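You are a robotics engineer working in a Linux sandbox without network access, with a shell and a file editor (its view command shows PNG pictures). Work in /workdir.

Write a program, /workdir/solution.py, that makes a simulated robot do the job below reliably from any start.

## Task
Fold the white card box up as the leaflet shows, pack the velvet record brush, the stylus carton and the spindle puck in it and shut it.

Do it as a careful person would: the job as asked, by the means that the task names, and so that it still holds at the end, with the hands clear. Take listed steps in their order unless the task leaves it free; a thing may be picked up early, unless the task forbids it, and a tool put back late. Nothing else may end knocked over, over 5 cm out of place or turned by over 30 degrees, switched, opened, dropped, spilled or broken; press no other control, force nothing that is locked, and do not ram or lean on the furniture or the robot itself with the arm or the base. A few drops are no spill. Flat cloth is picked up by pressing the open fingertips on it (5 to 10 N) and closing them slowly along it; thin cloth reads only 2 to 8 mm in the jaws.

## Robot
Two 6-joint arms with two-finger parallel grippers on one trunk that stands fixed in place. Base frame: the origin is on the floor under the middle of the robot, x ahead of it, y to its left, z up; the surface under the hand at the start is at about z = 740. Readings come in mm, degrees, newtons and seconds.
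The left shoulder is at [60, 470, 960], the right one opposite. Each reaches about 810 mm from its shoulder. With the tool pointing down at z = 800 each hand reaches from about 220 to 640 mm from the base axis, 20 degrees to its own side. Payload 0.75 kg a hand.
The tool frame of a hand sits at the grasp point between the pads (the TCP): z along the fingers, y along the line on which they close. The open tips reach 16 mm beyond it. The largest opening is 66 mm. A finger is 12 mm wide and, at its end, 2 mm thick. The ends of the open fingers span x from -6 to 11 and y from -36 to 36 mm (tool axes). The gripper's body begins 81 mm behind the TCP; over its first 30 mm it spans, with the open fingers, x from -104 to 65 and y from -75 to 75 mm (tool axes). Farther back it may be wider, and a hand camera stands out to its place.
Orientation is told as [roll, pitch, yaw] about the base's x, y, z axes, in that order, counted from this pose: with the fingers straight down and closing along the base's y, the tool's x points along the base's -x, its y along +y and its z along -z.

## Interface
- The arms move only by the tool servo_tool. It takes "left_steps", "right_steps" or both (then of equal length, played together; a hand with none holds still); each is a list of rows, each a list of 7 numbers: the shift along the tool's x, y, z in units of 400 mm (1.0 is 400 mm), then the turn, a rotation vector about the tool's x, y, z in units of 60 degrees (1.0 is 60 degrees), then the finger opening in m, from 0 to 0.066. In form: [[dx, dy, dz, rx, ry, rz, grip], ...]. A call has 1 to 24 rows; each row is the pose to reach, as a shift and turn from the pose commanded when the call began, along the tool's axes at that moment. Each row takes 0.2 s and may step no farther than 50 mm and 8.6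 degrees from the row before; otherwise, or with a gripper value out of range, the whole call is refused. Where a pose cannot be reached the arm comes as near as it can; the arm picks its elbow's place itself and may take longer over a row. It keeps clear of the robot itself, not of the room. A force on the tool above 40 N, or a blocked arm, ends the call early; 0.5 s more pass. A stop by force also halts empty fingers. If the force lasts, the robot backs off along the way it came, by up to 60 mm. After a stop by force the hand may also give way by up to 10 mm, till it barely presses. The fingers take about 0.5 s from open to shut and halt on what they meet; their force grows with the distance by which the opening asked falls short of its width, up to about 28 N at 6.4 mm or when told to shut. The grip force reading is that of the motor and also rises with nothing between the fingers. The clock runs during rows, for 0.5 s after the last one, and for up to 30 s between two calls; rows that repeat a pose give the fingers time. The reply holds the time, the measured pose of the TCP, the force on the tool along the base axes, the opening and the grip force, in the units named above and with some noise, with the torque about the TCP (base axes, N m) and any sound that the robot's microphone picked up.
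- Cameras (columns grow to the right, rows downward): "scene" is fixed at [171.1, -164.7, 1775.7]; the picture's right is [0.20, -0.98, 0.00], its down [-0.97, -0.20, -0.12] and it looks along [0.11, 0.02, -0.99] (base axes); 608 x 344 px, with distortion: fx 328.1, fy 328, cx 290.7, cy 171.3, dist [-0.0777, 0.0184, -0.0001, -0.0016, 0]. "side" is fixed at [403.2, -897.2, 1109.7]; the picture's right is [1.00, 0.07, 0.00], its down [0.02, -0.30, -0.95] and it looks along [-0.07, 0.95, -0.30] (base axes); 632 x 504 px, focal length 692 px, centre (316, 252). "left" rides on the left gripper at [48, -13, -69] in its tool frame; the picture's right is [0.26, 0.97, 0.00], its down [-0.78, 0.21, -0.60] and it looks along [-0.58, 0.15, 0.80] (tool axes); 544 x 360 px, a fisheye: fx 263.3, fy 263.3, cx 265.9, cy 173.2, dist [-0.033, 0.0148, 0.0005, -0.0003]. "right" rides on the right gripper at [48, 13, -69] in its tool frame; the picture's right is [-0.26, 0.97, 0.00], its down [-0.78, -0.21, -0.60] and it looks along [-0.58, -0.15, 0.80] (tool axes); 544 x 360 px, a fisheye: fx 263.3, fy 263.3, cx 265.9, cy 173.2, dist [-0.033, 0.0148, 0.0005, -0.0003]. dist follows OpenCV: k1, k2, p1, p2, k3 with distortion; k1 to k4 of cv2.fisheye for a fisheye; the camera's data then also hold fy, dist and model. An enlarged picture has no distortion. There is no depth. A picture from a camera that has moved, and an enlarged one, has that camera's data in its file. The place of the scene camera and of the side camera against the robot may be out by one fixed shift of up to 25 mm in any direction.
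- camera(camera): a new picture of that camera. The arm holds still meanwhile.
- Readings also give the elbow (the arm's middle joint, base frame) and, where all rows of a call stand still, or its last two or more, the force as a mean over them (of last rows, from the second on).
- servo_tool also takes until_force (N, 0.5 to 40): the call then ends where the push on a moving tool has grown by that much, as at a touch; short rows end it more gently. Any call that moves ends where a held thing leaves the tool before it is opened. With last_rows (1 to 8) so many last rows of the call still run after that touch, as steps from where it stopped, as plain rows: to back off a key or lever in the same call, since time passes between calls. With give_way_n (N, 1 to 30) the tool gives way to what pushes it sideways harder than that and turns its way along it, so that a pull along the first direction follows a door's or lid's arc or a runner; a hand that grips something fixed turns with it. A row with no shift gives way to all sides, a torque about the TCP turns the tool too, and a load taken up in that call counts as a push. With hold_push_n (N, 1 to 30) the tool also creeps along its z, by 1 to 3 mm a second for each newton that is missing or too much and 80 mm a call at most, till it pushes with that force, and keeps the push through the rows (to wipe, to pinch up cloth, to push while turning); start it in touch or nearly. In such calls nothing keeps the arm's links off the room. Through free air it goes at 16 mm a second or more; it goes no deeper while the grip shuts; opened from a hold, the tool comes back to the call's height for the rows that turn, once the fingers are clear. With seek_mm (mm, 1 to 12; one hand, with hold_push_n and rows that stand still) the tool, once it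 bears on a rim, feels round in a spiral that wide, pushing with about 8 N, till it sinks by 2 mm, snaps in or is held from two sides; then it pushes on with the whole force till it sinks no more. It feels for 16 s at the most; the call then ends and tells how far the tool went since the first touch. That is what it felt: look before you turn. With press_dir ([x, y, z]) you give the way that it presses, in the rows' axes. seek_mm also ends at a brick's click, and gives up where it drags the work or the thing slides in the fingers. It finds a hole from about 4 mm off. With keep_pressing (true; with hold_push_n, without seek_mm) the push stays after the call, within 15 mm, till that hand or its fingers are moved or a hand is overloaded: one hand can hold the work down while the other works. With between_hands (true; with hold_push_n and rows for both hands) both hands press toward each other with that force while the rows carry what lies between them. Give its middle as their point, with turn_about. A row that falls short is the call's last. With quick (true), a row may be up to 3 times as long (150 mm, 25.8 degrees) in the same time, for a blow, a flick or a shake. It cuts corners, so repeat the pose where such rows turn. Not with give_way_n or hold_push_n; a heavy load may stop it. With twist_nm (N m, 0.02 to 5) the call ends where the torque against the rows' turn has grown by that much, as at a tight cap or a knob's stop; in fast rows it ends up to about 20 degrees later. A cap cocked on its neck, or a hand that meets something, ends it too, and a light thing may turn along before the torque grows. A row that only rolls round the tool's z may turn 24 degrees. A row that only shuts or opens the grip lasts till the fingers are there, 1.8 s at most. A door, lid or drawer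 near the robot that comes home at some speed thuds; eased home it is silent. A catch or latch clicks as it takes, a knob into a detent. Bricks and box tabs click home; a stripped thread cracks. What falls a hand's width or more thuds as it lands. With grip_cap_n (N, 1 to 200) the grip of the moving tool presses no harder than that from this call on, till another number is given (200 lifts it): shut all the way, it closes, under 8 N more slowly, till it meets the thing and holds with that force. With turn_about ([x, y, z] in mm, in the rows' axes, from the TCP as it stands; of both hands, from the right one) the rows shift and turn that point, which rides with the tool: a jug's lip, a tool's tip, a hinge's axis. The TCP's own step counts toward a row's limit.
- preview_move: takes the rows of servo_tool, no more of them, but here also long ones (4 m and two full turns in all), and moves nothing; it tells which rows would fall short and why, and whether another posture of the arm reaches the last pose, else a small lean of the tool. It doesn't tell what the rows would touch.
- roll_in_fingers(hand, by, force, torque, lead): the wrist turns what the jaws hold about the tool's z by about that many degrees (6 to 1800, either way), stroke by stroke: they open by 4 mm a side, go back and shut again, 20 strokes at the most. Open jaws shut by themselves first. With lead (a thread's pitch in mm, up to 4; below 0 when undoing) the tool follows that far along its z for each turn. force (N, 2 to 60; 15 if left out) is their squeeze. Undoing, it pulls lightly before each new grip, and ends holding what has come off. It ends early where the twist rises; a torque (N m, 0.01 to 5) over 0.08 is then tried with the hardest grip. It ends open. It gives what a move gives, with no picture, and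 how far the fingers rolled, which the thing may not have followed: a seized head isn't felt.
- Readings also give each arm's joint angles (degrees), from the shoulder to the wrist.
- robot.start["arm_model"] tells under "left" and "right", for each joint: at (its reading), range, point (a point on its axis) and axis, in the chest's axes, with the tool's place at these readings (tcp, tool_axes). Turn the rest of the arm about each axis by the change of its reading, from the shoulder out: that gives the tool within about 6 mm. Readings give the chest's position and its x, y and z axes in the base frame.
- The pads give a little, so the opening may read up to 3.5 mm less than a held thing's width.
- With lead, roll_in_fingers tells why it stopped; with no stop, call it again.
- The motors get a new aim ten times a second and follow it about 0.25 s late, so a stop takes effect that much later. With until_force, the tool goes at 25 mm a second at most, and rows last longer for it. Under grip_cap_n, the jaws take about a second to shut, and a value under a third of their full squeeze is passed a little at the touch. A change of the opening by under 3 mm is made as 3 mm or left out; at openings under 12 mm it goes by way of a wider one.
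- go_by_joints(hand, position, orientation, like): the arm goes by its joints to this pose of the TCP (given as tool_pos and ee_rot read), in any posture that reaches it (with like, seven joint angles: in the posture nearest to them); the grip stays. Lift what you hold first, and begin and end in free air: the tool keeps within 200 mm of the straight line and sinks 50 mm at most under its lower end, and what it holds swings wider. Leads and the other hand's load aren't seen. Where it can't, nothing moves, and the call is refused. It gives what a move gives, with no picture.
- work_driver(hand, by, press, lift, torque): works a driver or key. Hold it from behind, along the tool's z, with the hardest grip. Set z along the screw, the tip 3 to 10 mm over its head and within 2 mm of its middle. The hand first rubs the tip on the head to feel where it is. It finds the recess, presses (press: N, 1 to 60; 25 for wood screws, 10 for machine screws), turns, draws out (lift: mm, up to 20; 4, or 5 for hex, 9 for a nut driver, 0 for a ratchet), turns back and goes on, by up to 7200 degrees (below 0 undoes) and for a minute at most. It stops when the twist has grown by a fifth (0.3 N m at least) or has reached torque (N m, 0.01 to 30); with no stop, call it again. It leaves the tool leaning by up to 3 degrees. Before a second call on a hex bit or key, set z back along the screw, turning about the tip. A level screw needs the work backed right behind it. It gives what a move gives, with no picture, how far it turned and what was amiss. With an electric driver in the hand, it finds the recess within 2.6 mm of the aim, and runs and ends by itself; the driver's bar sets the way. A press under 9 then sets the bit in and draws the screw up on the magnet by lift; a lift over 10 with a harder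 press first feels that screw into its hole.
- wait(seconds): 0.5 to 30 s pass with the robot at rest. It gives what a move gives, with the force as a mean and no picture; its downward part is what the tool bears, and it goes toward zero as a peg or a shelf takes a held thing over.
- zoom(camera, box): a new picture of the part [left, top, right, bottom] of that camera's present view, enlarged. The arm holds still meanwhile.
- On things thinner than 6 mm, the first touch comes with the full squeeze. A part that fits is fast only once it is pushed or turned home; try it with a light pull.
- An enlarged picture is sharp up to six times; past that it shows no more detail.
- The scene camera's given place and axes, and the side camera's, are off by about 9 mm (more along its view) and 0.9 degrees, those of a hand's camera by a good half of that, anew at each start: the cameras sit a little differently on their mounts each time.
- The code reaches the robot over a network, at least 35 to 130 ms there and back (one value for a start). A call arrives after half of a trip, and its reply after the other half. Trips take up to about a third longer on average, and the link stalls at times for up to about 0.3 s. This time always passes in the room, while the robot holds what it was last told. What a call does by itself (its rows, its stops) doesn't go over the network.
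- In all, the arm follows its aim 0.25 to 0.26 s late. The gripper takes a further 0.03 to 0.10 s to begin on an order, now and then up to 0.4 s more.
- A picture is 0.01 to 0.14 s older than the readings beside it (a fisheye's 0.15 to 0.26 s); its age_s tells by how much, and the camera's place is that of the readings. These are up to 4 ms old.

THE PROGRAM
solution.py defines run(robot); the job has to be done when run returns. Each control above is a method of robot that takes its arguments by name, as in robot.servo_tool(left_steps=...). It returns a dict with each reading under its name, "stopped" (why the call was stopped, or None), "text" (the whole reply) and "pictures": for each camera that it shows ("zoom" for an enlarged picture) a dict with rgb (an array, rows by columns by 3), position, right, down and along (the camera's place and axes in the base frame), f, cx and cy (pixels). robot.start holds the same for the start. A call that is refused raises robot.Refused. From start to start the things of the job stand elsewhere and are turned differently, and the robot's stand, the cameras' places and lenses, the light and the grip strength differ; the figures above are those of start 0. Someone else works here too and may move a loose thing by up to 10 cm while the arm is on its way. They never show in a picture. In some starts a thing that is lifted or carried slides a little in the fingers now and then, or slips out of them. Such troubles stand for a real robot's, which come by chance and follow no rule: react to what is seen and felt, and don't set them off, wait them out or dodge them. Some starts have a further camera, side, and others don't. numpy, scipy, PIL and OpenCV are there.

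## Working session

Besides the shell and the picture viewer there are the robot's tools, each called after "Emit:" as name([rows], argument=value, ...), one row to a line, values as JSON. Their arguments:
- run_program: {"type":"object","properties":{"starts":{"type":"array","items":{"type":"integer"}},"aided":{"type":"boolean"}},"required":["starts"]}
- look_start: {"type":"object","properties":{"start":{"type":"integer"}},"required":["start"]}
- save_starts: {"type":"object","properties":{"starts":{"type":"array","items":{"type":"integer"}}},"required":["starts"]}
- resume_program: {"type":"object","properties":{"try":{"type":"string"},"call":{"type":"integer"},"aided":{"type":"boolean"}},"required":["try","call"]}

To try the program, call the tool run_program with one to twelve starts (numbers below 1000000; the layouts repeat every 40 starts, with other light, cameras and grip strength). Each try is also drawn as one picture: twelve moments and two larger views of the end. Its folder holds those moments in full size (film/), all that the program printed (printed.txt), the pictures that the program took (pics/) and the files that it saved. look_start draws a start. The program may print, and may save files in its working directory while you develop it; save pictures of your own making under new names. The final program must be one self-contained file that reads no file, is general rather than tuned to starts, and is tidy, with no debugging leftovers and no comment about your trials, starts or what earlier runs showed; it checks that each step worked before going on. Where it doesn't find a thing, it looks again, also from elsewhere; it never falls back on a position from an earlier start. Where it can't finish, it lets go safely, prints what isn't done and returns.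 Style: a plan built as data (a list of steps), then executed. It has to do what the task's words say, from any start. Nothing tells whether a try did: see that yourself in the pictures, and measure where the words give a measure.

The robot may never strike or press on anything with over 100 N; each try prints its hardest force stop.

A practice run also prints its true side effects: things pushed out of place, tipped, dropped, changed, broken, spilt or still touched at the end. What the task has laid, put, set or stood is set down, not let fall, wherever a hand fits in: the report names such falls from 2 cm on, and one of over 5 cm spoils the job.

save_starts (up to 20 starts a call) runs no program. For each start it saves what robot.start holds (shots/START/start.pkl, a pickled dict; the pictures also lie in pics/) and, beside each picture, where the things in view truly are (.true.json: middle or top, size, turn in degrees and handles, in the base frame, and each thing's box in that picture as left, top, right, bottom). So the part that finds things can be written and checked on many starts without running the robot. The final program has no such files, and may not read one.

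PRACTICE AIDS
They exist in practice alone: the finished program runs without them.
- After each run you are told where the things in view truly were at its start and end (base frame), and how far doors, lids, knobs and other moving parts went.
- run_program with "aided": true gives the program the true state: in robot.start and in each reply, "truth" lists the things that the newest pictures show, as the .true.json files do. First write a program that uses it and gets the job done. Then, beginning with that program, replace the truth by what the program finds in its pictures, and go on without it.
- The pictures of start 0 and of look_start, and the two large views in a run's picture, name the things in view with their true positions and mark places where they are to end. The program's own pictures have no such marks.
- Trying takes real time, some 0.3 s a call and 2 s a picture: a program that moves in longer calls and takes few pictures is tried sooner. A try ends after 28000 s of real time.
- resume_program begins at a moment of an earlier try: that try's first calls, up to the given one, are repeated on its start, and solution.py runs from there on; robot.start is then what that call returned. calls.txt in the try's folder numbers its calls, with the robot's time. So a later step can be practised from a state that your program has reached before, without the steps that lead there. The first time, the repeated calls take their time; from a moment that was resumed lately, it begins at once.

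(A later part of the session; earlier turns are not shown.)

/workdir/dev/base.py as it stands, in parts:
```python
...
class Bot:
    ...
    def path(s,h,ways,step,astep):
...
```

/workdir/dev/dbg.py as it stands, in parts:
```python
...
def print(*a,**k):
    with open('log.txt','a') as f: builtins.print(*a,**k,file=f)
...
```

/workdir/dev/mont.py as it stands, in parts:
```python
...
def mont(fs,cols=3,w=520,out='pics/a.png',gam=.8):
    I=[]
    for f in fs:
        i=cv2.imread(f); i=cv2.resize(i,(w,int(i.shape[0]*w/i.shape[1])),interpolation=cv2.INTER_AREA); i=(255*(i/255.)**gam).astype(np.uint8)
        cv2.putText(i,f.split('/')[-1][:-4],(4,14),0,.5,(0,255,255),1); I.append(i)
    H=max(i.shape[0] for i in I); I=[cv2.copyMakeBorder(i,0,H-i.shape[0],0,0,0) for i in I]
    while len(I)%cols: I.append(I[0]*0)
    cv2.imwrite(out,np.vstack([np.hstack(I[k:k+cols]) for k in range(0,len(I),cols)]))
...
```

Emit:
run_program(starts=[30,31,32,33,34,35,36,37,38,39])

```text
start 30: the program ran to its end; ended at 1830 s after 788 calls; force stops 0; side effects: none; picture: runs/104_start30/film.png
truly, at the start (base frame, mm): white card box middle [272.0, 195.0, 741.0], turned 27.0 degrees; velvet record brush middle [351.0, -126.0, 750.0], turned -92.0 degrees; white card box inside top [271.0, 196.0, 743.0], turned 27.0 degrees; stylus carton middle [261.0, -62.0, 749.0], turned 174.0 degrees; spindle puck middle [356.0, -41.0, 748.0], turned 85.0 degrees; white card box inner wall middle [349.0, 46.0, 741.0], turned to -0.0 degrees (shut 90.0, open 0.0); white card box wall top middle [335.0, 72.0, 741.0], turned to -0.0 degrees (shut 90.0, open 0.0); white card box front wall middle [321.0, 99.0, 741.0], turned to -0.0 degrees (shut 90.0, open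 0.0); white card box left front ear middle [221.0, 47.0, 741.0], turned to -0.0 degrees (shut 90.0, open 0.0); white card box left side middle [171.0, 143.0, 741.0], turned to 0.0 degrees (shut 90.0, open 0.0); white card box right front ear middle [421.0, 151.0, 741.0], turned to -0.0 degrees (shut 90.0, open 0.0); white card box right side middle [372.0, 247.0, 741.0], turned to -0.0 degrees (shut 90.0, open 0.0); white card box back wall middle [222.0, 291.0, 741.0], turned to -0.0 degrees (shut 90.0, open 0.0); box leaflet middle [624.0, 148.0, 873.0], turned -99.0 degrees; white card box right back ear middle [322.0, 342.0, 741.0], turned to 0.0 degrees (shut 90.0, open 0.0); white card box lid middle [174.0, 382.0, 741.0], turned to -0.0 degrees (shut 90.0, open 0.0)
truly, at the end (base frame, mm): white card box middle [412.0, -2.0, 741.0], turned 0.0 degrees; velvet record brush middle [391.0, 13.0, 753.0], turned 0.0 degrees; white card box inside top [412.0, 0.0, 743.0], turned 0.0 degrees; stylus carton middle [379.0, -40.0, 752.0], turned -90.0 degrees; spindle puck middle [438.0, -39.0, 751.0], turned -7.0 degrees; patching spool middle [296.0, -690.0, 767.0], turned -90.0 degrees; notions tin middle [426.0, -670.0, 757.0], turned -90.0 degrees; white card box wall top middle [412.0, -80.0, 795.0], turned to 89.4 degrees (shut 90.0, open 0.0); white card box left front ear middle [354.0, -80.0, 768.0], turned to 89.6 degrees (shut 90.0, open 0.0); white card box front wall middle [412.0, -84.0, 768.0], turned to 89.5 degrees (shut 90.0, open 0.0); white card box inner wall middle [412.0, -76.0, 768.0], turned to 89.8 degrees (shut 90.0, open 0.0); white card box back wall middle [412.0, 81.0, 768.0], turned to 87.6 degrees (shut 90.0, open 0.0); white card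 box lid flap middle [412.0, -72.0, 772.0], turned to 87.2 degrees (shut 90.0, open 0.0); white card box right front ear middle [469.0, -80.0, 768.0], turned to 89.6 degrees (shut 90.0, open 0.0); box leaflet middle [626.0, 148.0, 873.0], turned -98.0 degrees; white card box right back ear middle [469.0, 77.0, 768.0], turned to 89.5 degrees (shut 90.0, open 0.0)
truly, parts that move: white card box inner wall turns from 90 (shut) to 0 (open) degrees: -0 at the start, -0 to 111.1 on the way, 89.8 at the end; white card box wall top turns from 90 (shut) to 0 (open) degrees: -0 at the start, -0.3 to 97.3 on the way, 89.4 at the end; white card box front wall turns from 90 (shut) to 0 (open) degrees: -0 at the start, -0.1 to 90.5 on the way, 89.5 at the end; white card box left front ear turns from 90 (shut) to 0 (open) degrees: -0 at the start, -73.1 to 157.1 on the way, 89.6 at the end; white card box left side turns from 90 (shut) to 0 (open) degrees: 0 at the start, 0 to 158.8 on the way, 90 at the end; white card box right front ear turns from 90 (shut) to 0 (open) degrees: -0 at the start, -65.6 to 157.3 on the way, 89.6 at the end; white card box right side turns from 90 (shut) to 0 (open) degrees: -0 at the start, -0 to 156.7 on the way, 90 at the end; white card box back wall turns from 90 (shut) to 0 (open) degrees: -0 at the start, -0.1 to 90.5 on the way, 87.6 at the end
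The box is folded, packed and shut.

start 31: the program ran to its end; ended at 1531 s after 660 calls; force stops 0; side effects: none; picture: runs/104_start31/film.png
truly, at the start (base frame, mm): white card box middle [289.0, 127.0, 741.0], turned 15.0 degrees; velvet record brush middle [308.0, -204.0, 750.0], turned 60.0 degrees; white card box inside top [288.0, 129.0, 743.0], turned 15.0 degrees; stylus carton middle [527.0, -49.0, 749.0], turned -83.0 degrees; spindle puck middle [468.0, -210.0, 748.0], turned -25.0 degrees; white card box right side middle [398.0, 157.0, 741.0], turned to -0.0 degrees (shut 90.0, open 0.0); white card box front wall middle [317.0, 23.0, 741.0], turned to -0.0 degrees (shut 90.0, open 0.0); white card box inner wall middle [333.0, -35.0, 741.0], turned to -0.0 degrees (shut 90.0, open 0.0); white card box right front ear middle [426.0, 53.0, 741.0], turned to -0.0 degrees (shut 90.0, open 0.0); white card box wall top middle [325.0, -6.0, 741.0], turned to -0.0 degrees (shut 90.0, open 0.0); white card box back wall middle [261.0, 232.0, 741.0], turned to -0.0 degrees (shut 90.0, open 0.0); white card box right back ear middle [370.0, 261.0, 741.0], turned to 0.0 degrees (shut 90.0, open 0.0); white card box left side middle [180.0, 98.0, 741.0], turned to -0.0 degrees (shut 90.0, open 0.0); white card box left front ear middle [208.0, -6.0, 741.0], turned to -0.0 degrees (shut 90.0, open 0.0); white card box left back ear middle [152.0, 201.0, 741.0], turned to 0.0 degrees (shut 90.0, open 0.0); white card box lid middle [234.0, 331.0, 741.0], turned to 0.0 degrees (shut 90.0, open 0.0)
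truly, at the end (base frame, mm): white card box middle [400.0, 9.0, 741.0], turned 0.0 degrees; velvet record brush middle [392.0, 25.0, 753.0], turned 0.0 degrees; white card box inside top [400.0, 11.0, 743.0], turned 0.0 degrees; stylus carton middle [364.0, -23.0, 752.0], turned -90.0 degrees; spindle puck middle [424.0, -31.0, 751.0], turned -116.0 degrees; patching spool middle [296.0, -740.0, 767.0], turned -90.0 degrees; notions tin middle [426.0, -720.0, 757.0], turned -90.0 degrees; white card box wall top middle [400.0, -69.0, 795.0], turned to 90.4 degrees (shut 90.0, open 0.0); white card box back wall middle [401.0, 92.0, 768.0], turned to 87.6 degrees (shut 90.0, open 0.0); box leaflet middle [659.0, 227.0, 873.0], turned -93.0 degrees; white card box left front ear middle [343.0, -69.0, 768.0], turned to 89.6 degrees (shut 90.0, open 0.0); white card box front wall middle [400.0, -73.0, 768.0], turned to 89.5 degrees (shut 90.0, open 0.0); white card box inner wall middle [400.0, -66.0, 768.0], turned to 88.9 degrees (shut 90.0, open 0.0); white card box lid flap middle [400.0, -61.0, 772.0], turned to 87.3 degrees (shut 90.0, open 0.0); white card box right back ear middle [458.0, 87.0, 768.0], turned to 89.5 degrees (shut 90.0, open 0.0); white card box right front ear middle [457.0, -70.0, 768.0], turned to 89.6 degrees (shut 90.0, open 0.0)
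truly, parts that move: white card box right side turns from 90 (shut) to 0 (open) degrees: -0 at the start, -0 to 155.6 on the way, 90 at the end; white card box front wall turns from 90 (shut) to 0 (open) degrees: -0 at the start, -0.1 to 90.8 on the way, 89.5 at the end; white card box inner wall turns from 90 (shut) to 0 (open) degrees: -0 at the start, -0 to 111.7 on the way, 88.9 at the end; white card box right front ear turns from 90 (shut) to 0 (open) degrees: -0 at the start, -63.7 to 157.9 on the way, 89.6 at the end; white card box wall top turns from 90 (shut) to 0 (open) degrees: -0 at the start, -0.1 to 97.4 on the way, 90.4 at the end; white card box back wall turns from 90 (shut) to 0 (open) degrees: -0 at the start, -0.1 to 90.6 on the way, 87.6 at the end; white card box right back ear turns from 90 (shut) to 0 (open) degrees: 0 at the start, -63.6 to 168.9 on the way, 89.5 at the end; white card box left side turns from 90 (shut) to 0 (open) degrees: -0 at the start, -0 to 153.9 on the way, 90 at the end
The box is folded, packed and shut.

start 32: the program ran to its end; ended at 1712 s after 753 calls; force stops 0; side effects: none; picture: runs/104_start32/film.png
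truly, at the start (base frame, mm): white card box middle [279.0, 93.0, 741.0], turned -34.0 degrees; velvet record brush middle [469.0, -354.0, 750.0], turned 12.0 degrees; white card box inside top [280.0, 95.0, 743.0], turned -34.0 degrees; stylus carton middle [418.0, -163.0, 749.0], turned -100.0 degrees; spindle puck middle [437.0, -95.0, 748.0], turned 105.0 degrees; white card box right side middle [373.0, 29.0, 741.0], turned to -0.0 degrees (shut 90.0, open 0.0); white card box right back ear middle [433.0, 118.0, 741.0], turned to 0.0 degrees (shut 90.0, open 0.0); white card box back wall middle [340.0, 183.0, 741.0], turned to -0.0 degrees (shut 90.0, open 0.0); white card box right front ear middle [312.0, -59.0, 741.0], turned to -0.0 degrees (shut 90.0, open 0.0); white card box front wall middle [218.0, 4.0, 741.0], turned to -0.0 degrees (shut 90.0, open 0.0); white card box left side middle [186.0, 157.0, 741.0], turned to -0.0 degrees (shut 90.0, open 0.0); white card box wall top middle [201.0, -21.0, 741.0], turned to -0.0 degrees (shut 90.0, open 0.0); white card box right lid wing middle [485.0, 213.0, 741.0], turned to 0.0 degrees (shut 90.0, open 0.0); white card box left back ear middle [247.0, 246.0, 741.0], turned to 0.0 degrees (shut 90.0, open 0.0); white card box lid middle [398.0, 268.0, 741.0], turned to 0.0 degrees (shut 90.0, open 0.0); white card box inner wall middle [185.0, -45.0, 741.0], turned to -0.0 degrees (shut 90.0, open 0.0)
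truly, at the end (base frame, mm): white card box middle [408.0, -1.0, 741.0], turned -4.0 degrees; velvet record brush middle [408.0, 11.0, 753.0], turned -4.0 degrees; white card box inside top [408.0, 0.0, 743.0], turned -4.0 degrees; stylus carton middle [372.0, -35.0, 752.0], turned -94.0 degrees; spindle puck middle [431.0, -34.0, 751.0], turned -171.0 degrees; white card box wall top middle [402.0, -80.0, 795.0], turned to 89.9 degrees (shut 90.0, open 0.0); white card box left back ear middle [356.0, 81.0, 768.0], turned to 89.5 degrees (shut 90.0, open 0.0); white card box front wall middle [402.0, -83.0, 768.0], turned to 89.5 degrees (shut 90.0, open 0.0); white card box back wall middle [414.0, 81.0, 768.0], turned to 87.6 degrees (shut 90.0, open 0.0); white card box inner wall middle [402.0, -76.0, 768.0], turned to 89.3 degrees (shut 90.0, open 0.0); white card box lid flap middle [402.0, -71.0, 772.0], turned to 87.2 degrees (shut 90.0, open 0.0); white card box right front ear middle [459.0, -84.0, 768.0], turned to 89.6 degrees (shut 90.0, open 0.0); white card box right back ear middle [470.0, 73.0, 768.0], turned to 89.5 degrees (shut 90.0, open 0.0)
truly, parts that move: white card box right side turns from 90 (shut) to 0 (open) degrees: -0 at the start, -0 to 152.1 on the way, 90.1 at the end; white card box right back ear turns from 90 (shut) to 0 (open) degrees: 0 at the start, -49.5 to 167.4 on the way, 89.5 at the end; white card box back wall turns from 90 (shut) to 0 (open) degrees: -0 at the start, -0.2 to 90.5 on the way, 87.6 at the end; white card box right front ear turns from 90 (shut) to 0 (open) degrees: -0 at the start, -49.5 to 158.7 on the way, 89.6 at the end; white card box front wall turns from 90 (shut) to 0 (open) degrees: -0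 at the start, -0.1 to 90.5 on the way, 89.5 at the end; white card box left side turns from 90 (shut) to 0 (open) degrees: -0 at the start, -0 to 153.9 on the way, 90.1 at the end; white card box wall top turns from 90 (shut) to 0 (open) degrees: -0 at the start, -0.2 to 97.3 on the way, 89.9 at the end; white card box right lid wing turns from 90 (shut) to 0 (open) degrees: 0 at the start, 0 to 156.2 on the way, 92.4 at the end
The box is folded, packed and shut.

start 33: the program ran to its end; ended at 1639 s after 694 calls; force stops 0; side effects: none; picture: runs/104_start33/film.png
truly, at the start (base frame, mm): white card box middle [424.0, 198.0, 741.0], turned -7.0 degrees; velvet record brush middle [360.0, -144.0, 750.0], turned 90.0 degrees; white card box inside top [424.0, 200.0, 743.0], turned -7.0 degrees; stylus carton middle [504.0, -47.0, 749.0], turned 52.0 degrees; spindle puck middle [442.0, -224.0, 748.0], turned -168.0 degrees; white card box inner wall middle [404.0, 32.0, 741.0], turned to -0.0 degrees (shut 90.0, open 0.0); white card box left front ear middle [299.0, 105.0, 741.0], turned to -0.0 degrees (shut 90.0, open 0.0); white card box left side middle [312.0, 212.0, 741.0], turned to -0.0 degrees (shut 90.0, open 0.0); white card box front wall middle [411.0, 91.0, 741.0], turned to -0.0 degrees (shut 90.0, open 0.0); white card box wall top middle [408.0, 61.0, 741.0], turned to -0.0 degrees (shut 90.0, open 0.0); white card box left back ear middle [325.0, 319.0, 741.0], turned to 0.0 degrees (shut 90.0, open 0.0); white card box right front ear middle [523.0, 78.0, 741.0], turned to -0.0 degrees (shut 90.0, open 0.0); white card box back wall middle [437.0, 306.0, 741.0], turned to -0.0 degrees (shut 90.0, open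 0.0); white card box right side middle [537.0, 185.0, 741.0], turned to -0.0 degrees (shut 90.0, open 0.0); white card box right back ear middle [550.0, 291.0, 741.0], turned to 0.0 degrees (shut 90.0, open 0.0); white card box left lid wing middle [349.0, 424.0, 741.0], turned to 0.0 degrees (shut 90.0, open 0.0)
truly, at the end (base frame, mm): white card box middle [406.0, 2.0, 741.0], turned 0.0 degrees; velvet record brush middle [395.0, 20.0, 753.0], turned 180.0 degrees; white card box inside top [406.0, 3.0, 743.0], turned 0.0 degrees; stylus carton middle [372.0, -33.0, 752.0], turned -90.0 degrees; spindle puck middle [433.0, -33.0, 751.0], turned 102.0 degrees; patching spool middle [446.0, -740.0, 767.0], turned -90.0 degrees; white card box wall top middle [406.0, -77.0, 795.0], turned to 87.7 degrees (shut 90.0, open 0.0); white card box left front ear middle [349.0, -77.0, 768.0], turned to 89.6 degrees (shut 90.0, open 0.0); white card box left back ear middle [348.0, 80.0, 768.0], turned to 89.5 degrees (shut 90.0, open 0.0); white card box front wall middle [406.0, -80.0, 768.0], turned to 89.5 degrees (shut 90.0, open 0.0); white card box back wall middle [405.0, 84.0, 768.0], turned to 87.6 degrees (shut 90.0, open 0.0); white card box inner wall middle [406.0, -73.0, 769.0], turned to 91.5 degrees (shut 90.0, open 0.0); white card box lid flap middle [406.0, -68.0, 773.0], turned to 87.4 degrees (shut 90.0, open 0.0); white card box right front ear middle [463.0, -76.0, 768.0], turned to 89.6 degrees (shut 90.0, open 0.0); white card box right back ear middle [463.0, 80.0, 768.0], turned to 89.5 degrees (shut 90.0, open 0.0)
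truly, parts that move: white card box inner wall turns from 90 (shut) to 0 (open) degrees: -0 at the start, -0 to 110.1 on the way, 91.5 at the end; white card box left front ear turns from 90 (shut) to 0 (open) degrees: -0 at the start, -56.8 to 160.2 on the way, 89.6 at the end; white card box left side turns from 90 (shut) to 0 (open) degrees: -0 at the start, -0 to 154.2 on the way, 90 at the end; white card box front wall turns from 90 (shut) to 0 (open) degrees: -0 at the start, -0.1 to 90.5 on the way, 89.5 at the end; white card box wall top turns from 90 (shut) to 0 (open) degrees: -0 at the start, -0.1 to 97.8 on the way, 87.7 at the end; white card box left back ear turns from 90 (shut) to 0 (open) degrees: 0 at the start, -56.7 to 167.2 on the way, 89.5 at the end; white card box right front ear turns from 90 (shut) to 0 (open) degrees: -0 at the start, -73.2 to 159.1 on the way, 89.6 at the end; white card box back wall turns from 90 (shut) to 0 (open) degrees: -0 at the start, -0.1 to 90.6 on the way, 87.6 at the end
The box is folded, packed and shut.

start 34: the program ran to its end; ended at 1628 s after 710 calls; force stops 0; side effects: none; picture: runs/104_start34/film.png
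truly, at the start (base frame, mm): white card box middle [268.0, 146.0, 741.0], turned 16.0 degrees; velvet record brush middle [254.0, -168.0, 750.0], turned -17.0 degrees; white card box inside top [268.0, 148.0, 743.0], turned 16.0 degrees; stylus carton middle [370.0, -131.0, 749.0], turned 15.0 degrees; spindle puck middle [457.0, -137.0, 748.0], turned 140.0 degrees; white card box right side middle [377.0, 176.0, 741.0], turned to -0.0 degrees (shut 90.0, open 0.0); white card box front wall middle [297.0, 42.0, 741.0], turned to -0.0 degrees (shut 90.0, open 0.0); white card box right front ear middle [406.0, 73.0, 741.0], turned to -0.0 degrees (shut 90.0, open 0.0); white card box wall top middle [305.0, 13.0, 741.0], turned to -0.0 degrees (shut 90.0, open 0.0); white card box inner wall middle [313.0, -15.0, 741.0], turned to -0.0 degrees (shut 90.0, open 0.0); white card box back wall middle [239.0, 250.0, 741.0], turned to -0.0 degrees (shut 90.0, open 0.0); white card box right back ear middle [348.0, 280.0, 741.0], turned to 0.0 degrees (shut 90.0, open 0.0); white card box left side middle [159.0, 116.0, 741.0], turned to 0.0 degrees (shut 90.0, open 0.0); white card box left front ear middle [188.0, 12.0, 741.0], turned to -0.0 degrees (shut 90.0, open 0.0); white card box lid middle [212.0, 350.0, 741.0], turned to -0.0 degrees (shut 90.0, open 0.0); white card box right lid wing middle [310.0, 380.0, 741.0], turned to 0.0 degrees (shut 90.0, open 0.0)
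truly, at the end (base frame, mm): white card box middle [396.0, 3.0, 741.0], turned -1.0 degrees; velvet record brush middle [377.0, 19.0, 753.0], turned -1.0 degrees; white card box inside top [396.0, 5.0, 743.0], turned -1.0 degrees; stylus carton middle [365.0, -31.0, 752.0], turned -91.0 degrees; spindle puck middle [425.0, -35.0, 751.0], turned 49.0 degrees; patching spool middle [296.0, -740.0, 767.0], turned -90.0 degrees; notions tin middle [426.0, -720.0, 757.0], turned -90.0 degrees; white card box wall top middle [394.0, -76.0, 795.0], turned to 90.3 degrees (shut 90.0, open 0.0); box leaflet middle [638.0, 214.0, 873.0], turned -78.0 degrees; white card box front wall middle [394.0, -79.0, 768.0], turned to 89.5 degrees (shut 90.0, open 0.0); white card box left front ear middle [337.0, -74.0, 768.0], turned to 89.6 degrees (shut 90.0, open 0.0); white card box back wall middle [398.0, 86.0, 768.0], turned to 87.6 degrees (shut 90.0, open 0.0); white card box inner wall middle [395.0, -72.0, 768.0], turned to 88.9 degrees (shut 90.0, open 0.0); white card box lid flap middle [395.0, -67.0, 772.0], turned to 87.3 degrees (shut 90.0, open 0.0); white card box right front ear middle [452.0, -77.0, 768.0], turned to 89.6 degrees (shut 90.0, open 0.0); white card box right back ear middle [455.0, 80.0, 768.0], turned to 89.5 degrees (shut 90.0, open 0.0)
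truly, parts that move: white card box right side turns from 90 (shut) to 0 (open) degrees: -0 at the start, -0 to 151.6 on the way, 90.1 at the end; white card box front wall turns from 90 (shut) to 0 (open) degrees: -0 at the start, -0.1 to 90.5 on the way, 89.5 at the end; white card box right front ear turns from 90 (shut) to 0 (open) degrees: -0 at the start, -47.9 to 159.4 on the way, 89.6 at the end; white card box wall top turns from 90 (shut) to 0 (open) degrees: -0 at the start, -0.3 to 97.2 on the way, 90.3 at the end; white card box inner wall turns from 90 (shut) to 0 (open) degrees: -0 at the start, -0 to 108.5 on the way, 88.9 at the end; white card box back wall turns from 90 (shut) to 0 (open) degrees: -0 at the start, -0.1 to 90.6 on the way, 87.6 at the end; white card box right back ear turns from 90 (shut) to 0 (open) degrees: 0 at the start, -47.8 to 167.9 on the way, 89.5 at the end; white card box left side turns from 90 (shut) to 0 (open) degrees: 0 at the start, 0 to 152.1 on the way, 90.1 at the end
The box is folded, packed and shut.

start 35: the program ran to its end; ended at 1610 s after 681 calls; force stops 0; side effects: none; picture: runs/104_start35/film.png
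truly, at the start (base frame, mm): white card box middle [346.0, 142.0, 741.0], turned 22.0 degrees; velvet record brush middle [564.0, -40.0, 750.0], turned 56.0 degrees; white card box inside top [345.0, 144.0, 743.0], turned 22.0 degrees; stylus carton middle [232.0, -199.0, 749.0], turned -108.0 degrees; spindle puck middle [383.0, -141.0, 748.0], turned 82.0 degrees; white card box left side middle [241.0, 100.0, 741.0], turned to 0.0 degrees (shut 90.0, open 0.0); white card box front wall middle [386.0, 41.0, 741.0], turned to -0.0 degrees (shut 90.0, open 0.0); white card box back wall middle [306.0, 243.0, 741.0], turned to -0.0 degrees (shut 90.0, open 0.0); white card box right side middle [451.0, 184.0, 741.0], turned to -0.0 degrees (shut 90.0, open 0.0); white card box wall top middle [397.0, 14.0, 741.0], turned to -0.0 degrees (shut 90.0, open 0.0); white card box left front ear middle [281.0, 0.0, 741.0], turned to -0.0 degrees (shut 90.0, open 0.0); white card box left back ear middle [201.0, 200.0, 741.0], turned to 0.0 degrees (shut 90.0, open 0.0); white card box inner wall middle [408.0, -14.0, 741.0], turned to -0.0 degrees (shut 90.0, open 0.0); white card box right front ear middle [491.0, 84.0, 741.0], turned to -0.0 degrees (shut 90.0, open 0.0); white card box right back ear middle [411.0, 284.0, 741.0], turned to 0.0 degrees (shut 90.0, open 0.0); white card box lid middle [268.0, 338.0, 741.0], turned to -0.0 degrees (shut 90.0, open 0.0)
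truly, at the end (base frame, mm): white card box middle [399.0, -8.0, 741.0], turned -2.0 degrees; velvet record brush middle [390.0, 6.0, 753.0], turned 178.0 degrees; white card box inside top [399.0, -6.0, 743.0], turned -2.0 degrees; stylus carton middle [373.0, -46.0, 752.0], turned -92.0 degrees; spindle puck middle [425.0, -46.0, 751.0], turned 169.0 degrees; white card box wall top middle [397.0, -86.0, 795.0], turned to 89.9 degrees (shut 90.0, open 0.0); white card box left front ear middle [340.0, -85.0, 768.0], turned to 89.6 degrees (shut 90.0, open 0.0); white card box front wall middle [397.0, -90.0, 768.0], turned to 89.5 degrees (shut 90.0, open 0.0); white card box inner wall middle [397.0, -83.0, 768.0], turned to 89.4 degrees (shut 90.0, open 0.0); white card box lid flap middle [397.0, -78.0, 775.0], turned to 88.1 degrees (shut 90.0, open 0.0); white card box left back ear middle [344.0, 72.0, 768.0], turned to 89.5 degrees (shut 90.0, open 0.0); patching spool middle [346.0, -790.0, 767.0], turned -90.0 degrees; white card box back wall middle [402.0, 75.0, 768.0], turned to 87.5 degrees (shut 90.0, open 0.0); white card box right front ear middle [454.0, -88.0, 768.0], turned to 89.6 degrees (shut 90.0, open 0.0); notions tin middle [476.0, -770.0, 757.0], turned -90.0 degrees
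truly, parts that move: white card box left side turns from 90 (shut) to 0 (open) degrees: 0 at the start, 0 to 157.8 on the way, 90 at the end; white card box front wall turns from 90 (shut) to 0 (open) degrees: -0 at the start, -0.1 to 90.5 on the way, 89.5 at the end; white card box back wall turns from 90 (shut) to 0 (open) degrees: -0 at the start, -0.1 to 90.7 on the way, 87.5 at the end; white card box right side turns from 90 (shut) to 0 (open) degrees: -0 at the start, -0 to 157.8 on the way, 90 at the end; white card box wall top turns from 90 (shut) to 0 (open) degrees: -0 at the start, -0.1 to 97.3 on the way, 89.9 at the end; white card box left front ear turns from 90 (shut) to 0 (open) degrees: -0 at the start, -69.9 to 157.9 on the way, 89.6 at the end; white card box left back ear turns from 90 (shut) to 0 (open) degrees: 0 at the start, -69.9 to 166.5 on the way, 89.5 at the end; white card box inner wall turns from 90 (shut) to 0 (open) degrees: -0 at the start, -0 to 109.5 on the way, 89.4 at the end
The box is folded, packed and shut.

start 36: the program ran to its end; ended at 1553 s after 674 calls; force stops 0; side effects: none; picture: runs/104_start36/film.png
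truly, at the start (base frame, mm): white card box middle [472.0, 201.0, 741.0], turned 17.0 degrees; velvet record brush middle [495.0, -75.0, 750.0], turned -32.0 degrees; white card box inside top [472.0, 202.0, 743.0], turned 17.0 degrees; stylus carton middle [230.0, -67.0, 749.0], turned 75.0 degrees; spindle puck middle [384.0, -28.0, 748.0], turned -68.0 degrees; white card box left side middle [364.0, 168.0, 741.0], turned to -0.0 degrees (shut 90.0, open 0.0); white card box left back ear middle [333.0, 272.0, 741.0], turned to 0.0 degrees (shut 90.0, open 0.0); white card box back wall middle [441.0, 305.0, 741.0], turned to -0.0 degrees (shut 90.0, open 0.0); white card box left front ear middle [395.0, 65.0, 741.0], turned to -0.0 degrees (shut 90.0, open 0.0); white card box left lid wing middle [313.0, 377.0, 741.0], turned to 0.0 degrees (shut 90.0, open 0.0); white card box front wall middle [503.0, 97.0, 741.0], turned to -0.0 degrees (shut 90.0, open 0.0); white card box lid middle [412.0, 403.0, 741.0], turned to 0.0 degrees (shut 90.0, open 0.0); white card box wall top middle [512.0, 68.0, 741.0], turned to -0.0 degrees (shut 90.0, open 0.0); white card box right side middle [581.0, 233.0, 741.0], turned to -0.0 degrees (shut 90.0, open 0.0); white card box right back ear middle [550.0, 336.0, 741.0], turned to 0.0 degrees (shut 90.0, open 0.0); white card box inner wall middle [520.0, 40.0, 741.0], turned to -0.0 degrees (shut 90.0, open 0.0)
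truly, at the end (base frame, mm): white card box middle [404.0, -20.0, 741.0], turned -2.0 degrees; velvet record brush middle [400.0, -3.0, 753.0], turned 178.0 degrees; white card box inside top [404.0, -19.0, 743.0], turned -2.0 degrees; stylus carton middle [370.0, -58.0, 752.0], turned 88.0 degrees; spindle puck middle [431.0, -58.0, 751.0], turned 21.0 degrees; patching spool middle [346.0, -690.0, 767.0], turned -90.0 degrees; notions tin middle [476.0, -670.0, 757.0], turned -90.0 degrees; white card box wall top middle [401.0, -99.0, 795.0], turned to 90.1 degrees (shut 90.0, open 0.0); white card box left front ear middle [344.0, -97.0, 768.0], turned to 89.6 degrees (shut 90.0, open 0.0); white card box front wall middle [401.0, -102.0, 768.0], turned to 89.5 degrees (shut 90.0, open 0.0); white card box lid flap middle [402.0, -91.0, 777.0], turned to 88.7 degrees (shut 90.0, open 0.0); white card box inner wall middle [401.0, -95.0, 768.0], turned to 89.1 degrees (shut 90.0, open 0.0); white card box right front ear middle [458.0, -101.0, 768.0], turned to 89.6 degrees (shut 90.0, open 0.0); white card box left back ear middle [349.0, 60.0, 768.0], turned to 89.5 degrees (shut 90.0, open 0.0); white card box back wall middle [407.0, 62.0, 768.0], turned to 87.5 degrees (shut 90.0, open 0.0)
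truly, parts that move: white card box left side turns from 90 (shut) to 0 (open) degrees: -0 at the start, -0 to 160.1 on the way, 90 at the end; white card box left back ear turns from 90 (shut) to 0 (open) degrees: 0 at the start, -72.1 to 167.5 on the way, 89.5 at the end; white card box back wall turns from 90 (shut) to 0 (open) degrees: -0 at the start, -1.5 to 90.6 on the way, 87.5 at the end; white card box left front ear turns from 90 (shut) to 0 (open) degrees: -0 at the start, -72.1 to 158.4 on the way, 89.6 at the end; white card box left lid wing turns from 90 (shut) to 0 (open) degrees: 0 at the start, 0 to 157.6 on the way, 93.5 at the end; white card box front wall turns from 90 (shut) to 0 (open) degrees: -0 at the start, -0.1 to 90.5 on the way, 89.5 at the end; white card box lid turns from 90 (shut) to 0 (open) degrees: 0 at the start, -0.3 to 90.8 on the way, 90.8 at the end; white card box wall top turns from 90 (shut) to 0 (open) degrees: -0 at the start, -0.1 to 97.9 on the way, 90.1 at the end
The box is folded, packed and shut.

start 37: the program ran to its end; ended at 1647 s after 721 calls; force stops 1, the hardest at 40 N; side effects: none; picture: runs/104_start37/film.png
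truly, at the start (base frame, mm): white card box middle [429.0, 188.0, 741.0], turned -3.0 degrees; velvet record brush middle [415.0, -151.0, 750.0], turned 98.0 degrees; white card box inside top [429.0, 190.0, 743.0], turned -3.0 degrees; stylus carton middle [316.0, -207.0, 749.0], turned 72.0 degrees; spindle puck middle [524.0, -184.0, 748.0], turned 10.0 degrees; white card box left front ear middle [310.0, 87.0, 741.0], turned to -0.0 degrees (shut 90.0, open 0.0); white card box left side middle [316.0, 195.0, 741.0], turned to -0.0 degrees (shut 90.0, open 0.0); white card box front wall middle [423.0, 80.0, 741.0], turned to -0.0 degrees (shut 90.0, open 0.0); white card box wall top middle [421.0, 50.0, 741.0], turned to -0.0 degrees (shut 90.0, open 0.0); white card box inner wall middle [420.0, 21.0, 741.0], turned to -0.0 degrees (shut 90.0, open 0.0); white card box left back ear middle [322.0, 302.0, 741.0], turned to 0.0 degrees (shut 90.0, open 0.0); white card box back wall middle [435.0, 296.0, 741.0], turned to -0.0 degrees (shut 90.0, open 0.0); white card box right front ear middle [536.0, 75.0, 741.0], turned to -0.0 degrees (shut 90.0, open 0.0); white card box right side middle [542.0, 182.0, 741.0], turned to -0.0 degrees (shut 90.0, open 0.0); white card box right back ear middle [548.0, 290.0, 741.0], turned to 0.0 degrees (shut 90.0, open 0.0); white card box left lid wing middle [338.0, 408.0, 741.0], turned to 0.0 degrees (shut 90.0, open 0.0)
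truly, at the end (base frame, mm): white card box middle [410.0, -5.0, 741.0], turned -1.0 degrees; velvet record brush middle [394.0, 11.0, 753.0], turned 179.0 degrees; white card box inside top [410.0, -3.0, 743.0], turned -1.0 degrees; stylus carton middle [381.0, -42.0, 752.0], turned 89.0 degrees; spindle puck middle [440.0, -42.0, 751.0], turned 100.0 degrees; patching spool middle [396.0, -740.0, 767.0], turned -90.0 degrees; white card box wall top middle [409.0, -83.0, 794.0], turned to 90.5 degrees (shut 90.0, open 0.0); white card box left front ear middle [352.0, -82.0, 767.0], turned to 89.6 degrees (shut 90.0, open 0.0); white card box front wall middle [409.0, -87.0, 768.0], turned to 89.5 degrees (shut 90.0, open 0.0); white card box left back ear middle [355.0, 75.0, 767.0], turned to 89.5 degrees (shut 90.0, open 0.0); white card box inner wall middle [409.0, -80.0, 768.0], turned to 88.7 degrees (shut 90.0, open 0.0); white card box lid flap middle [409.0, -75.0, 771.0], turned to 86.9 degrees (shut 90.0, open 0.0); white card box back wall middle [412.0, 78.0, 768.0], turned to 87.7 degrees (shut 90.0, open 0.0); notions tin middle [526.0, -720.0, 757.0], turned -90.0 degrees; white card box right front ear middle [466.0, -84.0, 768.0], turned to 89.6 degrees (shut 90.0, open 0.0)
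truly, parts that move: white card box left front ear turns from 90 (shut) to 0 (open) degrees: -0 at the start, -78.9 to 159.7 on the way, 89.6 at the end; white card box left side turns from 90 (shut) to 0 (open) degrees: -0 at the start, -0 to 161.9 on the way, 91.3 at the end; white card box front wall turns from 90 (shut) to 0 (open) degrees: -0 at the start, -0.1 to 90.5 on the way, 89.5 at the end; white card box wall top turns from 90 (shut) to 0 (open) degrees: -0 at the start, -0.1 to 97.6 on the way, 90.5 at the end; white card box inner wall turns from 90 (shut) to 0 (open) degrees: -0 at the start, -0 to 110.1 on the way, 88.7 at the end; white card box left back ear turns from 90 (shut) to 0 (open) degrees: 0 at the start, -78.9 to 168.3 on the way, 89.5 at the end; white card box back wall turns from 90 (shut) to 0 (open) degrees: -0 at the start, -1.6 to 90.5 on the way, 87.7 at the end; white card box right front ear turns from 90 (shut) to 0 (open) degrees: -0 at the start, -66.4 to 160.1 on the way, 89.6 at the end
A stroke on the right side broke off: stopped in row 15 (left hand): the force on the tool passed its limit at 40 N (the readings are from after the stop); the commanded pose is now the measured one
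A stroke on the right side broke off: stopped in row 2 (left hand): the held thing left the tool; the commanded pose is now the measured one
The box is folded, packed and shut.

start 38: the program ran to its end; ended at 1528 s after 656 calls; force stops 0; side effects: none; picture: runs/104_start38/film.png
truly, at the start (base frame, mm): white card box middle [393.0, 135.0, 741.0], turned 10.0 degrees; velvet record brush middle [587.0, -268.0, 750.0], turned 11.0 degrees; white card box inside top [393.0, 136.0, 743.0], turned 10.0 degrees; stylus carton middle [355.0, -129.0, 749.0], turned -103.0 degrees; spindle puck middle [395.0, -248.0, 748.0], turned -23.0 degrees; white card box left front ear middle [301.0, 9.0, 741.0], turned to -0.0 degrees (shut 90.0, open 0.0); white card box left side middle [282.0, 114.0, 741.0], turned to -0.0 degrees (shut 90.0, open 0.0); white card box front wall middle [412.0, 28.0, 741.0], turned to -0.0 degrees (shut 90.0, open 0.0); white card box wall top middle [418.0, -1.0, 741.0], turned to -0.0 degrees (shut 90.0, open 0.0); white card box inner wall middle [423.0, -30.0, 741.0], turned to -0.0 degrees (shut 90.0, open 0.0); white card box left back ear middle [263.0, 220.0, 741.0], turned to 0.0 degrees (shut 90.0, open 0.0); white card box back wall middle [374.0, 241.0, 741.0], turned to -0.0 degrees (shut 90.0, open 0.0); white card box right front ear middle [523.0, 49.0, 741.0], turned to -0.0 degrees (shut 90.0, open 0.0); white card box right side middle [504.0, 155.0, 741.0], turned to -0.0 degrees (shut 90.0, open 0.0); white card box left lid wing middle [254.0, 327.0, 741.0], turned to 0.0 degrees (shut 90.0, open 0.0); white card box right back ear middle [485.0, 261.0, 741.0], turned to 0.0 degrees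 (shut 90.0, open 0.0)
truly, at the end (base frame, mm): white card box middle [402.0, 0.0, 741.0], turned -1.0 degrees; velvet record brush middle [384.0, 15.0, 753.0], turned -1.0 degrees; white card box inside top [402.0, 1.0, 743.0], turned -1.0 degrees; stylus carton middle [374.0, -36.0, 752.0], turned -92.0 degrees; spindle puck middle [427.0, -40.0, 751.0], turned -114.0 degrees; patching spool middle [396.0, -740.0, 767.0], turned -90.0 degrees; white card box wall top middle [400.0, -79.0, 795.0], turned to 90.5 degrees (shut 90.0, open 0.0); white card box left front ear middle [343.0, -77.0, 768.0], turned to 89.6 degrees (shut 90.0, open 0.0); white card box front wall middle [400.0, -82.0, 768.0], turned to 89.5 degrees (shut 90.0, open 0.0); white card box left back ear middle [347.0, 79.0, 768.0], turned to 89.5 degrees (shut 90.0, open 0.0); white card box inner wall middle [400.0, -75.0, 768.0], turned to 88.8 degrees (shut 90.0, open 0.0); white card box back wall middle [404.0, 82.0, 768.0], turned to 87.6 degrees (shut 90.0, open 0.0); white card box lid flap middle [400.0, -71.0, 772.0], turned to 87.3 degrees (shut 90.0, open 0.0); notions tin middle [526.0, -720.0, 757.0], turned -90.0 degrees; white card box right front ear middle [457.0, -80.0, 768.0], turned to 89.6 degrees (shut 90.0, open 0.0); white card box right back ear middle [461.0, 77.0, 768.0], turned to 89.5 degrees (shut 90.0, open 0.0)
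truly, parts that move: white card box left front ear turns from 90 (shut) to 0 (open) degrees: -0 at the start, -66.9 to 158.7 on the way, 89.6 at the end; white card box left side turns from 90 (shut) to 0 (open) degrees: -0 at the start, -0 to 156.8 on the way, 90 at the end; white card box front wall turns from 90 (shut) to 0 (open) degrees: -0 at the start, -0.1 to 90.5 on the way, 89.5 at the end; white card box wall top turns from 90 (shut) to 0 (open) degrees: -0 at the start, -0.1 to 97.7 on the way, 90.5 at the end; white card box inner wall turns from 90 (shut) to 0 (open) degrees: -0 at the start, -0 to 111 on the way, 88.8 at the end; white card box left back ear turns from 90 (shut) to 0 (open) degrees: 0 at the start, -66.8 to 167.5 on the way, 89.5 at the end; white card box back wall turns from 90 (shut) to 0 (open) degrees: -0 at the start, -0.2 to 90.6 on the way, 87.6 at the end; white card box right front ear turns from 90 (shut) to 0 (open) degrees: -0 at the start, -67.4 to 158.3 on the way, 89.6 at the end
The box is folded, packed and shut.

start 39: the program ran to its end; ended at 1669 s after 717 calls; force stops 0; side effects: none; picture: runs/104_start39/film.png
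truly, at the start (base frame, mm): white card box middle [406.0, 267.0, 741.0], turned -21.0 degrees; velvet record brush middle [525.0, -131.0, 750.0], turned 180.0 degrees; white card box inside top [407.0, 268.0, 743.0], turned -21.0 degrees; stylus carton middle [455.0, 16.0, 749.0], turned -39.0 degrees; spindle puck middle [331.0, -8.0, 748.0], turned -3.0 degrees; white card box right side middle [512.0, 226.0, 741.0], turned to -0.0 degrees (shut 90.0, open 0.0); white card box front wall middle [367.0, 166.0, 741.0], turned to -0.0 degrees (shut 90.0, open 0.0); white card box back wall middle [445.0, 368.0, 741.0], turned to -0.0 degrees (shut 90.0, open 0.0); white card box wall top middle [356.0, 138.0, 741.0], turned to -0.0 degrees (shut 90.0, open 0.0); white card box left side middle [301.0, 307.0, 741.0], turned to -0.0 degrees (shut 90.0, open 0.0); white card box right front ear middle [473.0, 125.0, 741.0], turned to -0.0 degrees (shut 90.0, open 0.0); white card box right back ear middle [551.0, 326.0, 741.0], turned to 0.0 degrees (shut 90.0, open 0.0); white card box inner wall middle [346.0, 110.0, 741.0], turned to -0.0 degrees (shut 90.0, open 0.0); white card box left front ear middle [262.0, 207.0, 741.0], turned to -0.0 degrees (shut 90.0, open 0.0); white card box left back ear middle [340.0, 408.0, 741.0], turned to 0.0 degrees (shut 90.0, open 0.0); white card box lid middle [483.0, 464.0, 741.0], turned to 0.0 degrees (shut 90.0, open 0.0)
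truly, at the end (base frame, mm): white card box middle [407.0, -12.0, 741.0], turned -2.0 degrees; velvet record brush middle [397.0, 5.0, 753.0], turned -1.0 degrees; white card box inside top [407.0, -10.0, 743.0], turned -2.0 degrees; stylus carton middle [377.0, -50.0, 752.0], turned 88.0 degrees; spindle puck middle [469.0, -1.0, 751.0], turned 25.0 degrees; patching spool middle [396.0, -740.0, 767.0], turned -90.0 degrees; white card box wall top middle [404.0, -91.0, 794.0], turned to 91.3 degrees (shut 90.0, open 0.0); white card box left front ear middle [347.0, -89.0, 768.0], turned to 89.6 degrees (shut 90.0, open 0.0); white card box front wall middle [404.0, -94.0, 768.0], turned to 89.5 degrees (shut 90.0, open 0.0); white card box left back ear middle [352.0, 68.0, 768.0], turned to 89.5 degrees (shut 90.0, open 0.0); white card box inner wall middle [404.0, -87.0, 768.0], turned to 87.9 degrees (shut 90.0, open 0.0); white card box back wall middle [409.0, 71.0, 768.0], turned to 87.6 degrees (shut 90.0, open 0.0); white card box lid flap middle [404.0, -82.0, 772.0], turned to 87.2 degrees (shut 90.0, open 0.0); notions tin middle [526.0, -720.0, 757.0], turned -90.0 degrees; white card box right front ear middle [461.0, -92.0, 768.0], turned to 89.6 degrees (shut 90.0, open 0.0); white card box right back ear middle [466.0, 64.0, 768.0], turned to 89.5 degrees (shut 90.0, open 0.0)
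truly, parts that move: white card box right side turns from 90 (shut) to 0 (open) degrees: -0 at the start, -0 to 154.8 on the way, 90.2 at the end; white card box front wall turns from 90 (shut) to 0 (open) degrees: -0 at the start, -0.1 to 90.5 on the way, 89.5 at the end; white card box back wall turns from 90 (shut) to 0 (open) degrees: -0 at the start, -0.1 to 90.5 on the way, 87.6 at the end; white card box wall top turns from 90 (shut) to 0 (open) degrees: -0 at the start, -0.1 to 97.8 on the way, 91.3 at the end; white card box left side turns from 90 (shut) to 0 (open) degrees: -0 at the start, -0 to 155.9 on the way, 90 at the end; white card box right front ear turns from 90 (shut) to 0 (open) degrees: -0 at the start, -62.9 to 159.8 on the way, 89.6 at the end; white card box right back ear turns from 90 (shut) to 0 (open) degrees: 0 at the start, -62.9 to 168.1 on the way, 89.5 at the end; white card box inner wall turns from 90 (shut) to 0 (open) degrees: -0 at the start, -0 to 109.8 on the way, 87.9 at the end
While trying to make room for folding: the fingers have missed the velvet record brush
A stroke on the right side broke off: stopped in row 2 (left hand): the held thing left the tool; the commanded pose is now the measured one
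The box is folded, packed and shut.
```

```bash
cd /workdir; cat dev/fin.py; python3 dev/fin.py 104; ls runs/104_start39/film; python3 - <<'E'
import sys,glob; sys.path.insert(0,'dev')
import cv2,numpy as np
I=[]
for d in sorted(glob.glob('runs/104*')):
    im=cv2.imread(d+'/film.png'); 
print(im.shape)
E
ls runs/104_start39/pics | grep png | tail -28 | tr '\n' ' '
```

```text
import glob,re,ast,sys
keys='RS LS RFE LFE RBE LBE FW WT IW BW LID RW LW FL'.split()
print('     ',' '.join(f'{k:>5}' for k in keys))
for d in sorted(glob.glob(f'runs/{sys.argv[1]}_start*')):
    t=open(d+'/log.txt').read()
    m=re.search(r"ALL DONE.*?(\{.*\})",t)
    if not m: print(d,'-'); continue
    T=ast.literal_eval(m[1])
    print(d[-3:],' ',' '.join(f'{T.get(k,0):5.1f}' for k in keys), T['box'], [T[k][2] for k in('brush','carton','puck')])
         RS    LS   RFE   LFE   RBE   LBE    FW    WT    IW    BW   LID    RW    LW    FL
00_0s.png
01_38s.png
02_100s.png
03_180s.png
04_265s.png
05_394s.png
06_574s.png
07_715s.png
08_887s.png
09_1154s.png
10_1424s.png
11_1669s.png
(1000, 1280, 3)
658_left.png 667_left.png 679_left.png 680_right.png 683_left.png 684_right.png 686_right.png 692_left.png 699_right.png 702_left.png 703_right.png 706_right.png 712_left.png 718_right.png 720_left.png 721_right.png 723_right.png 729_left.png 735_right.png 739_left.png 740_right.png 742_right.png 743_left.png 746_left.png 754_right.png 756_right.png 773_left.png 774_right.png Traceback (most recent call last):
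  File "/workdir/dev/fin.py", line 5, in <module>
    t=open(d+'/log.txt').read()
      ~~~~^^^^^^^^^^^^^^
FileNotFoundError: [Errno 2] No such file or directory: 'runs/104_start30/log.txt'
```

View /workdir/runs/104_start39/film.png

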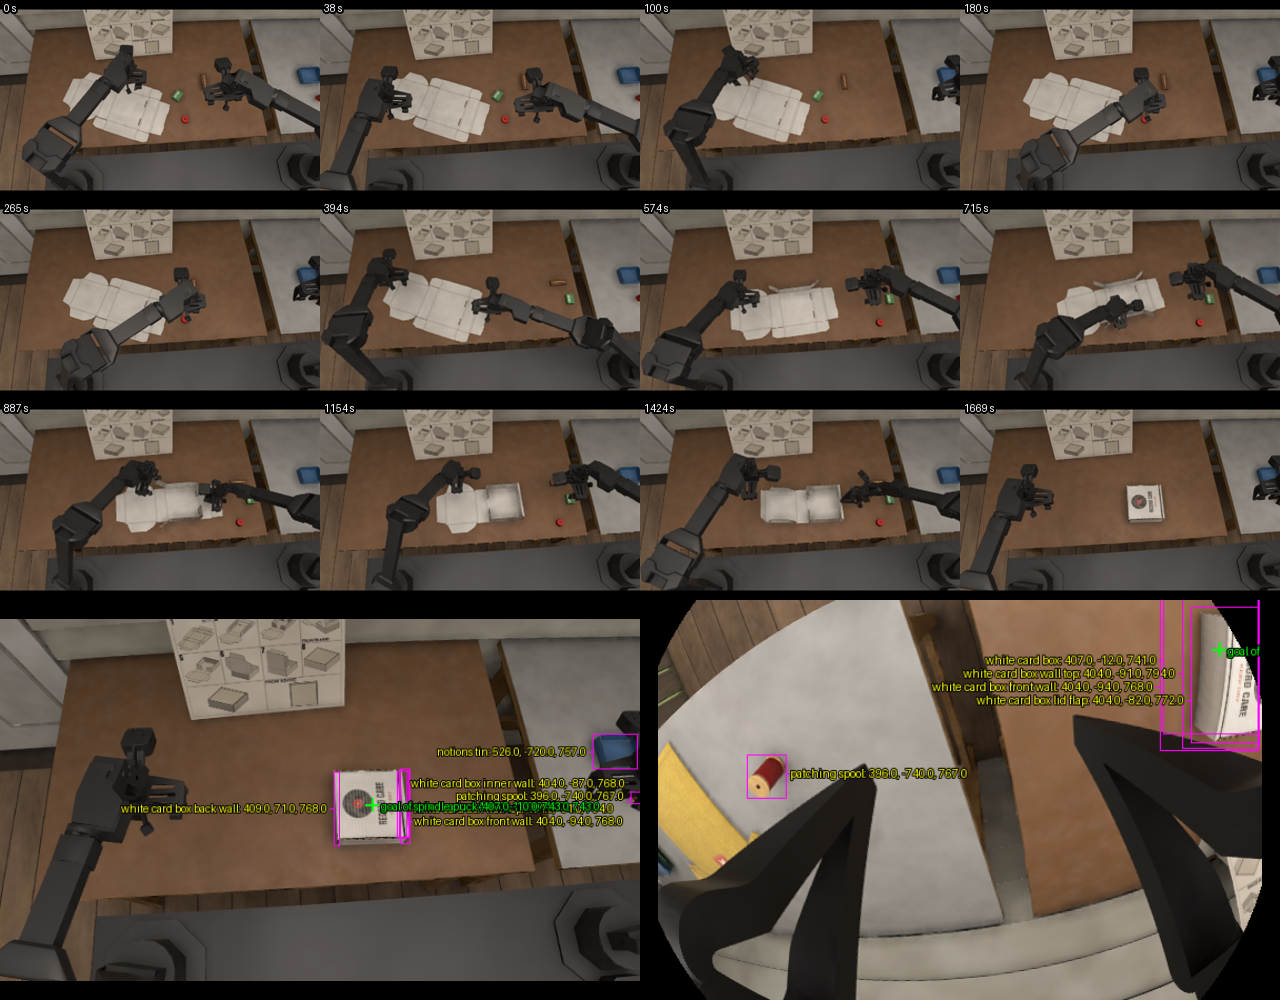

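```bash
cd /workdir && python3 - <<'E'
import sys,glob; sys.path.insert(0,'dev')
from mont import mont
import cv2,numpy as np
d='runs/104_start39/pics/'
mont([d+n+'.png' for n in ('723_right','735_right','742_right')],3,544,out='pics/b.png',gam=1)
I=[]
for d in sorted(glob.glob('runs/104*')):
    f=sorted(glob.glob(d+'/pics/*_right.png'))[-1]; im=cv2.imread(f)[150:360,170:450]; im=cv2.resize(im,None,fx=1.3,fy=1.3); cv2.putText(im,d[-7:],(4,16),0,.6,(0,255,255),1); I.append(im)
cv2.imwrite('pics/a.png',np.vstack([np.hstack(I[:5]),np.hstack(I[5:])]))
L=[l.split() for l in open('runs/104_start39/calls.txt')]; C=[a[0] for a in L if a[3]=='camera']; P=[f.split('/')[-1] for f in sorted(glob.glob('runs/104_start39/pics/*.png')) if '/000_' not in f]
print([(c,p) for c,p in zip(C,P) if 650<int(c)<690])
print(*[' '.join(l) for l in L[655:680]],sep='\n')
E
```

```text
[('654', '712_left.png'), ('660', '718_right.png'), ('662', '720_left.png'), ('663', '721_right.png'), ('665', '723_right.png'), ('671', '729_left.png'), ('677', '735_right.png'), ('680', '739_left.png'), ('681', '740_right.png'), ('683', '742_right.png'), ('684', '743_left.png'), ('687', '746_left.png')]
656 1538.8 s servo_tool
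657 1539.9 s servo_tool
658 1541.8 s servo_tool
659 1543.4 s servo_tool
660 1543.5 s camera
661 1548.5 s servo_tool
662 1548.6 s camera
663 1548.7 s camera
664 1554.6 s servo_tool
665 1554.6 s camera
666 1556.7 s servo_tool
667 1558.2 s servo_tool
668 1562.4 s servo_tool
669 1567.8 s servo_tool
670 1568.6 s servo_tool
671 1568.7 s camera
672 1570.9 s servo_tool
673 1572.3 s servo_tool
674 1573.5 s servo_tool
675 1575.2 s servo_tool
676 1576.8 s servo_tool
677 1576.9 s camera
678 1582.3 s servo_tool
679 1583.1 s servo_tool
680 1583.2 s camera
```

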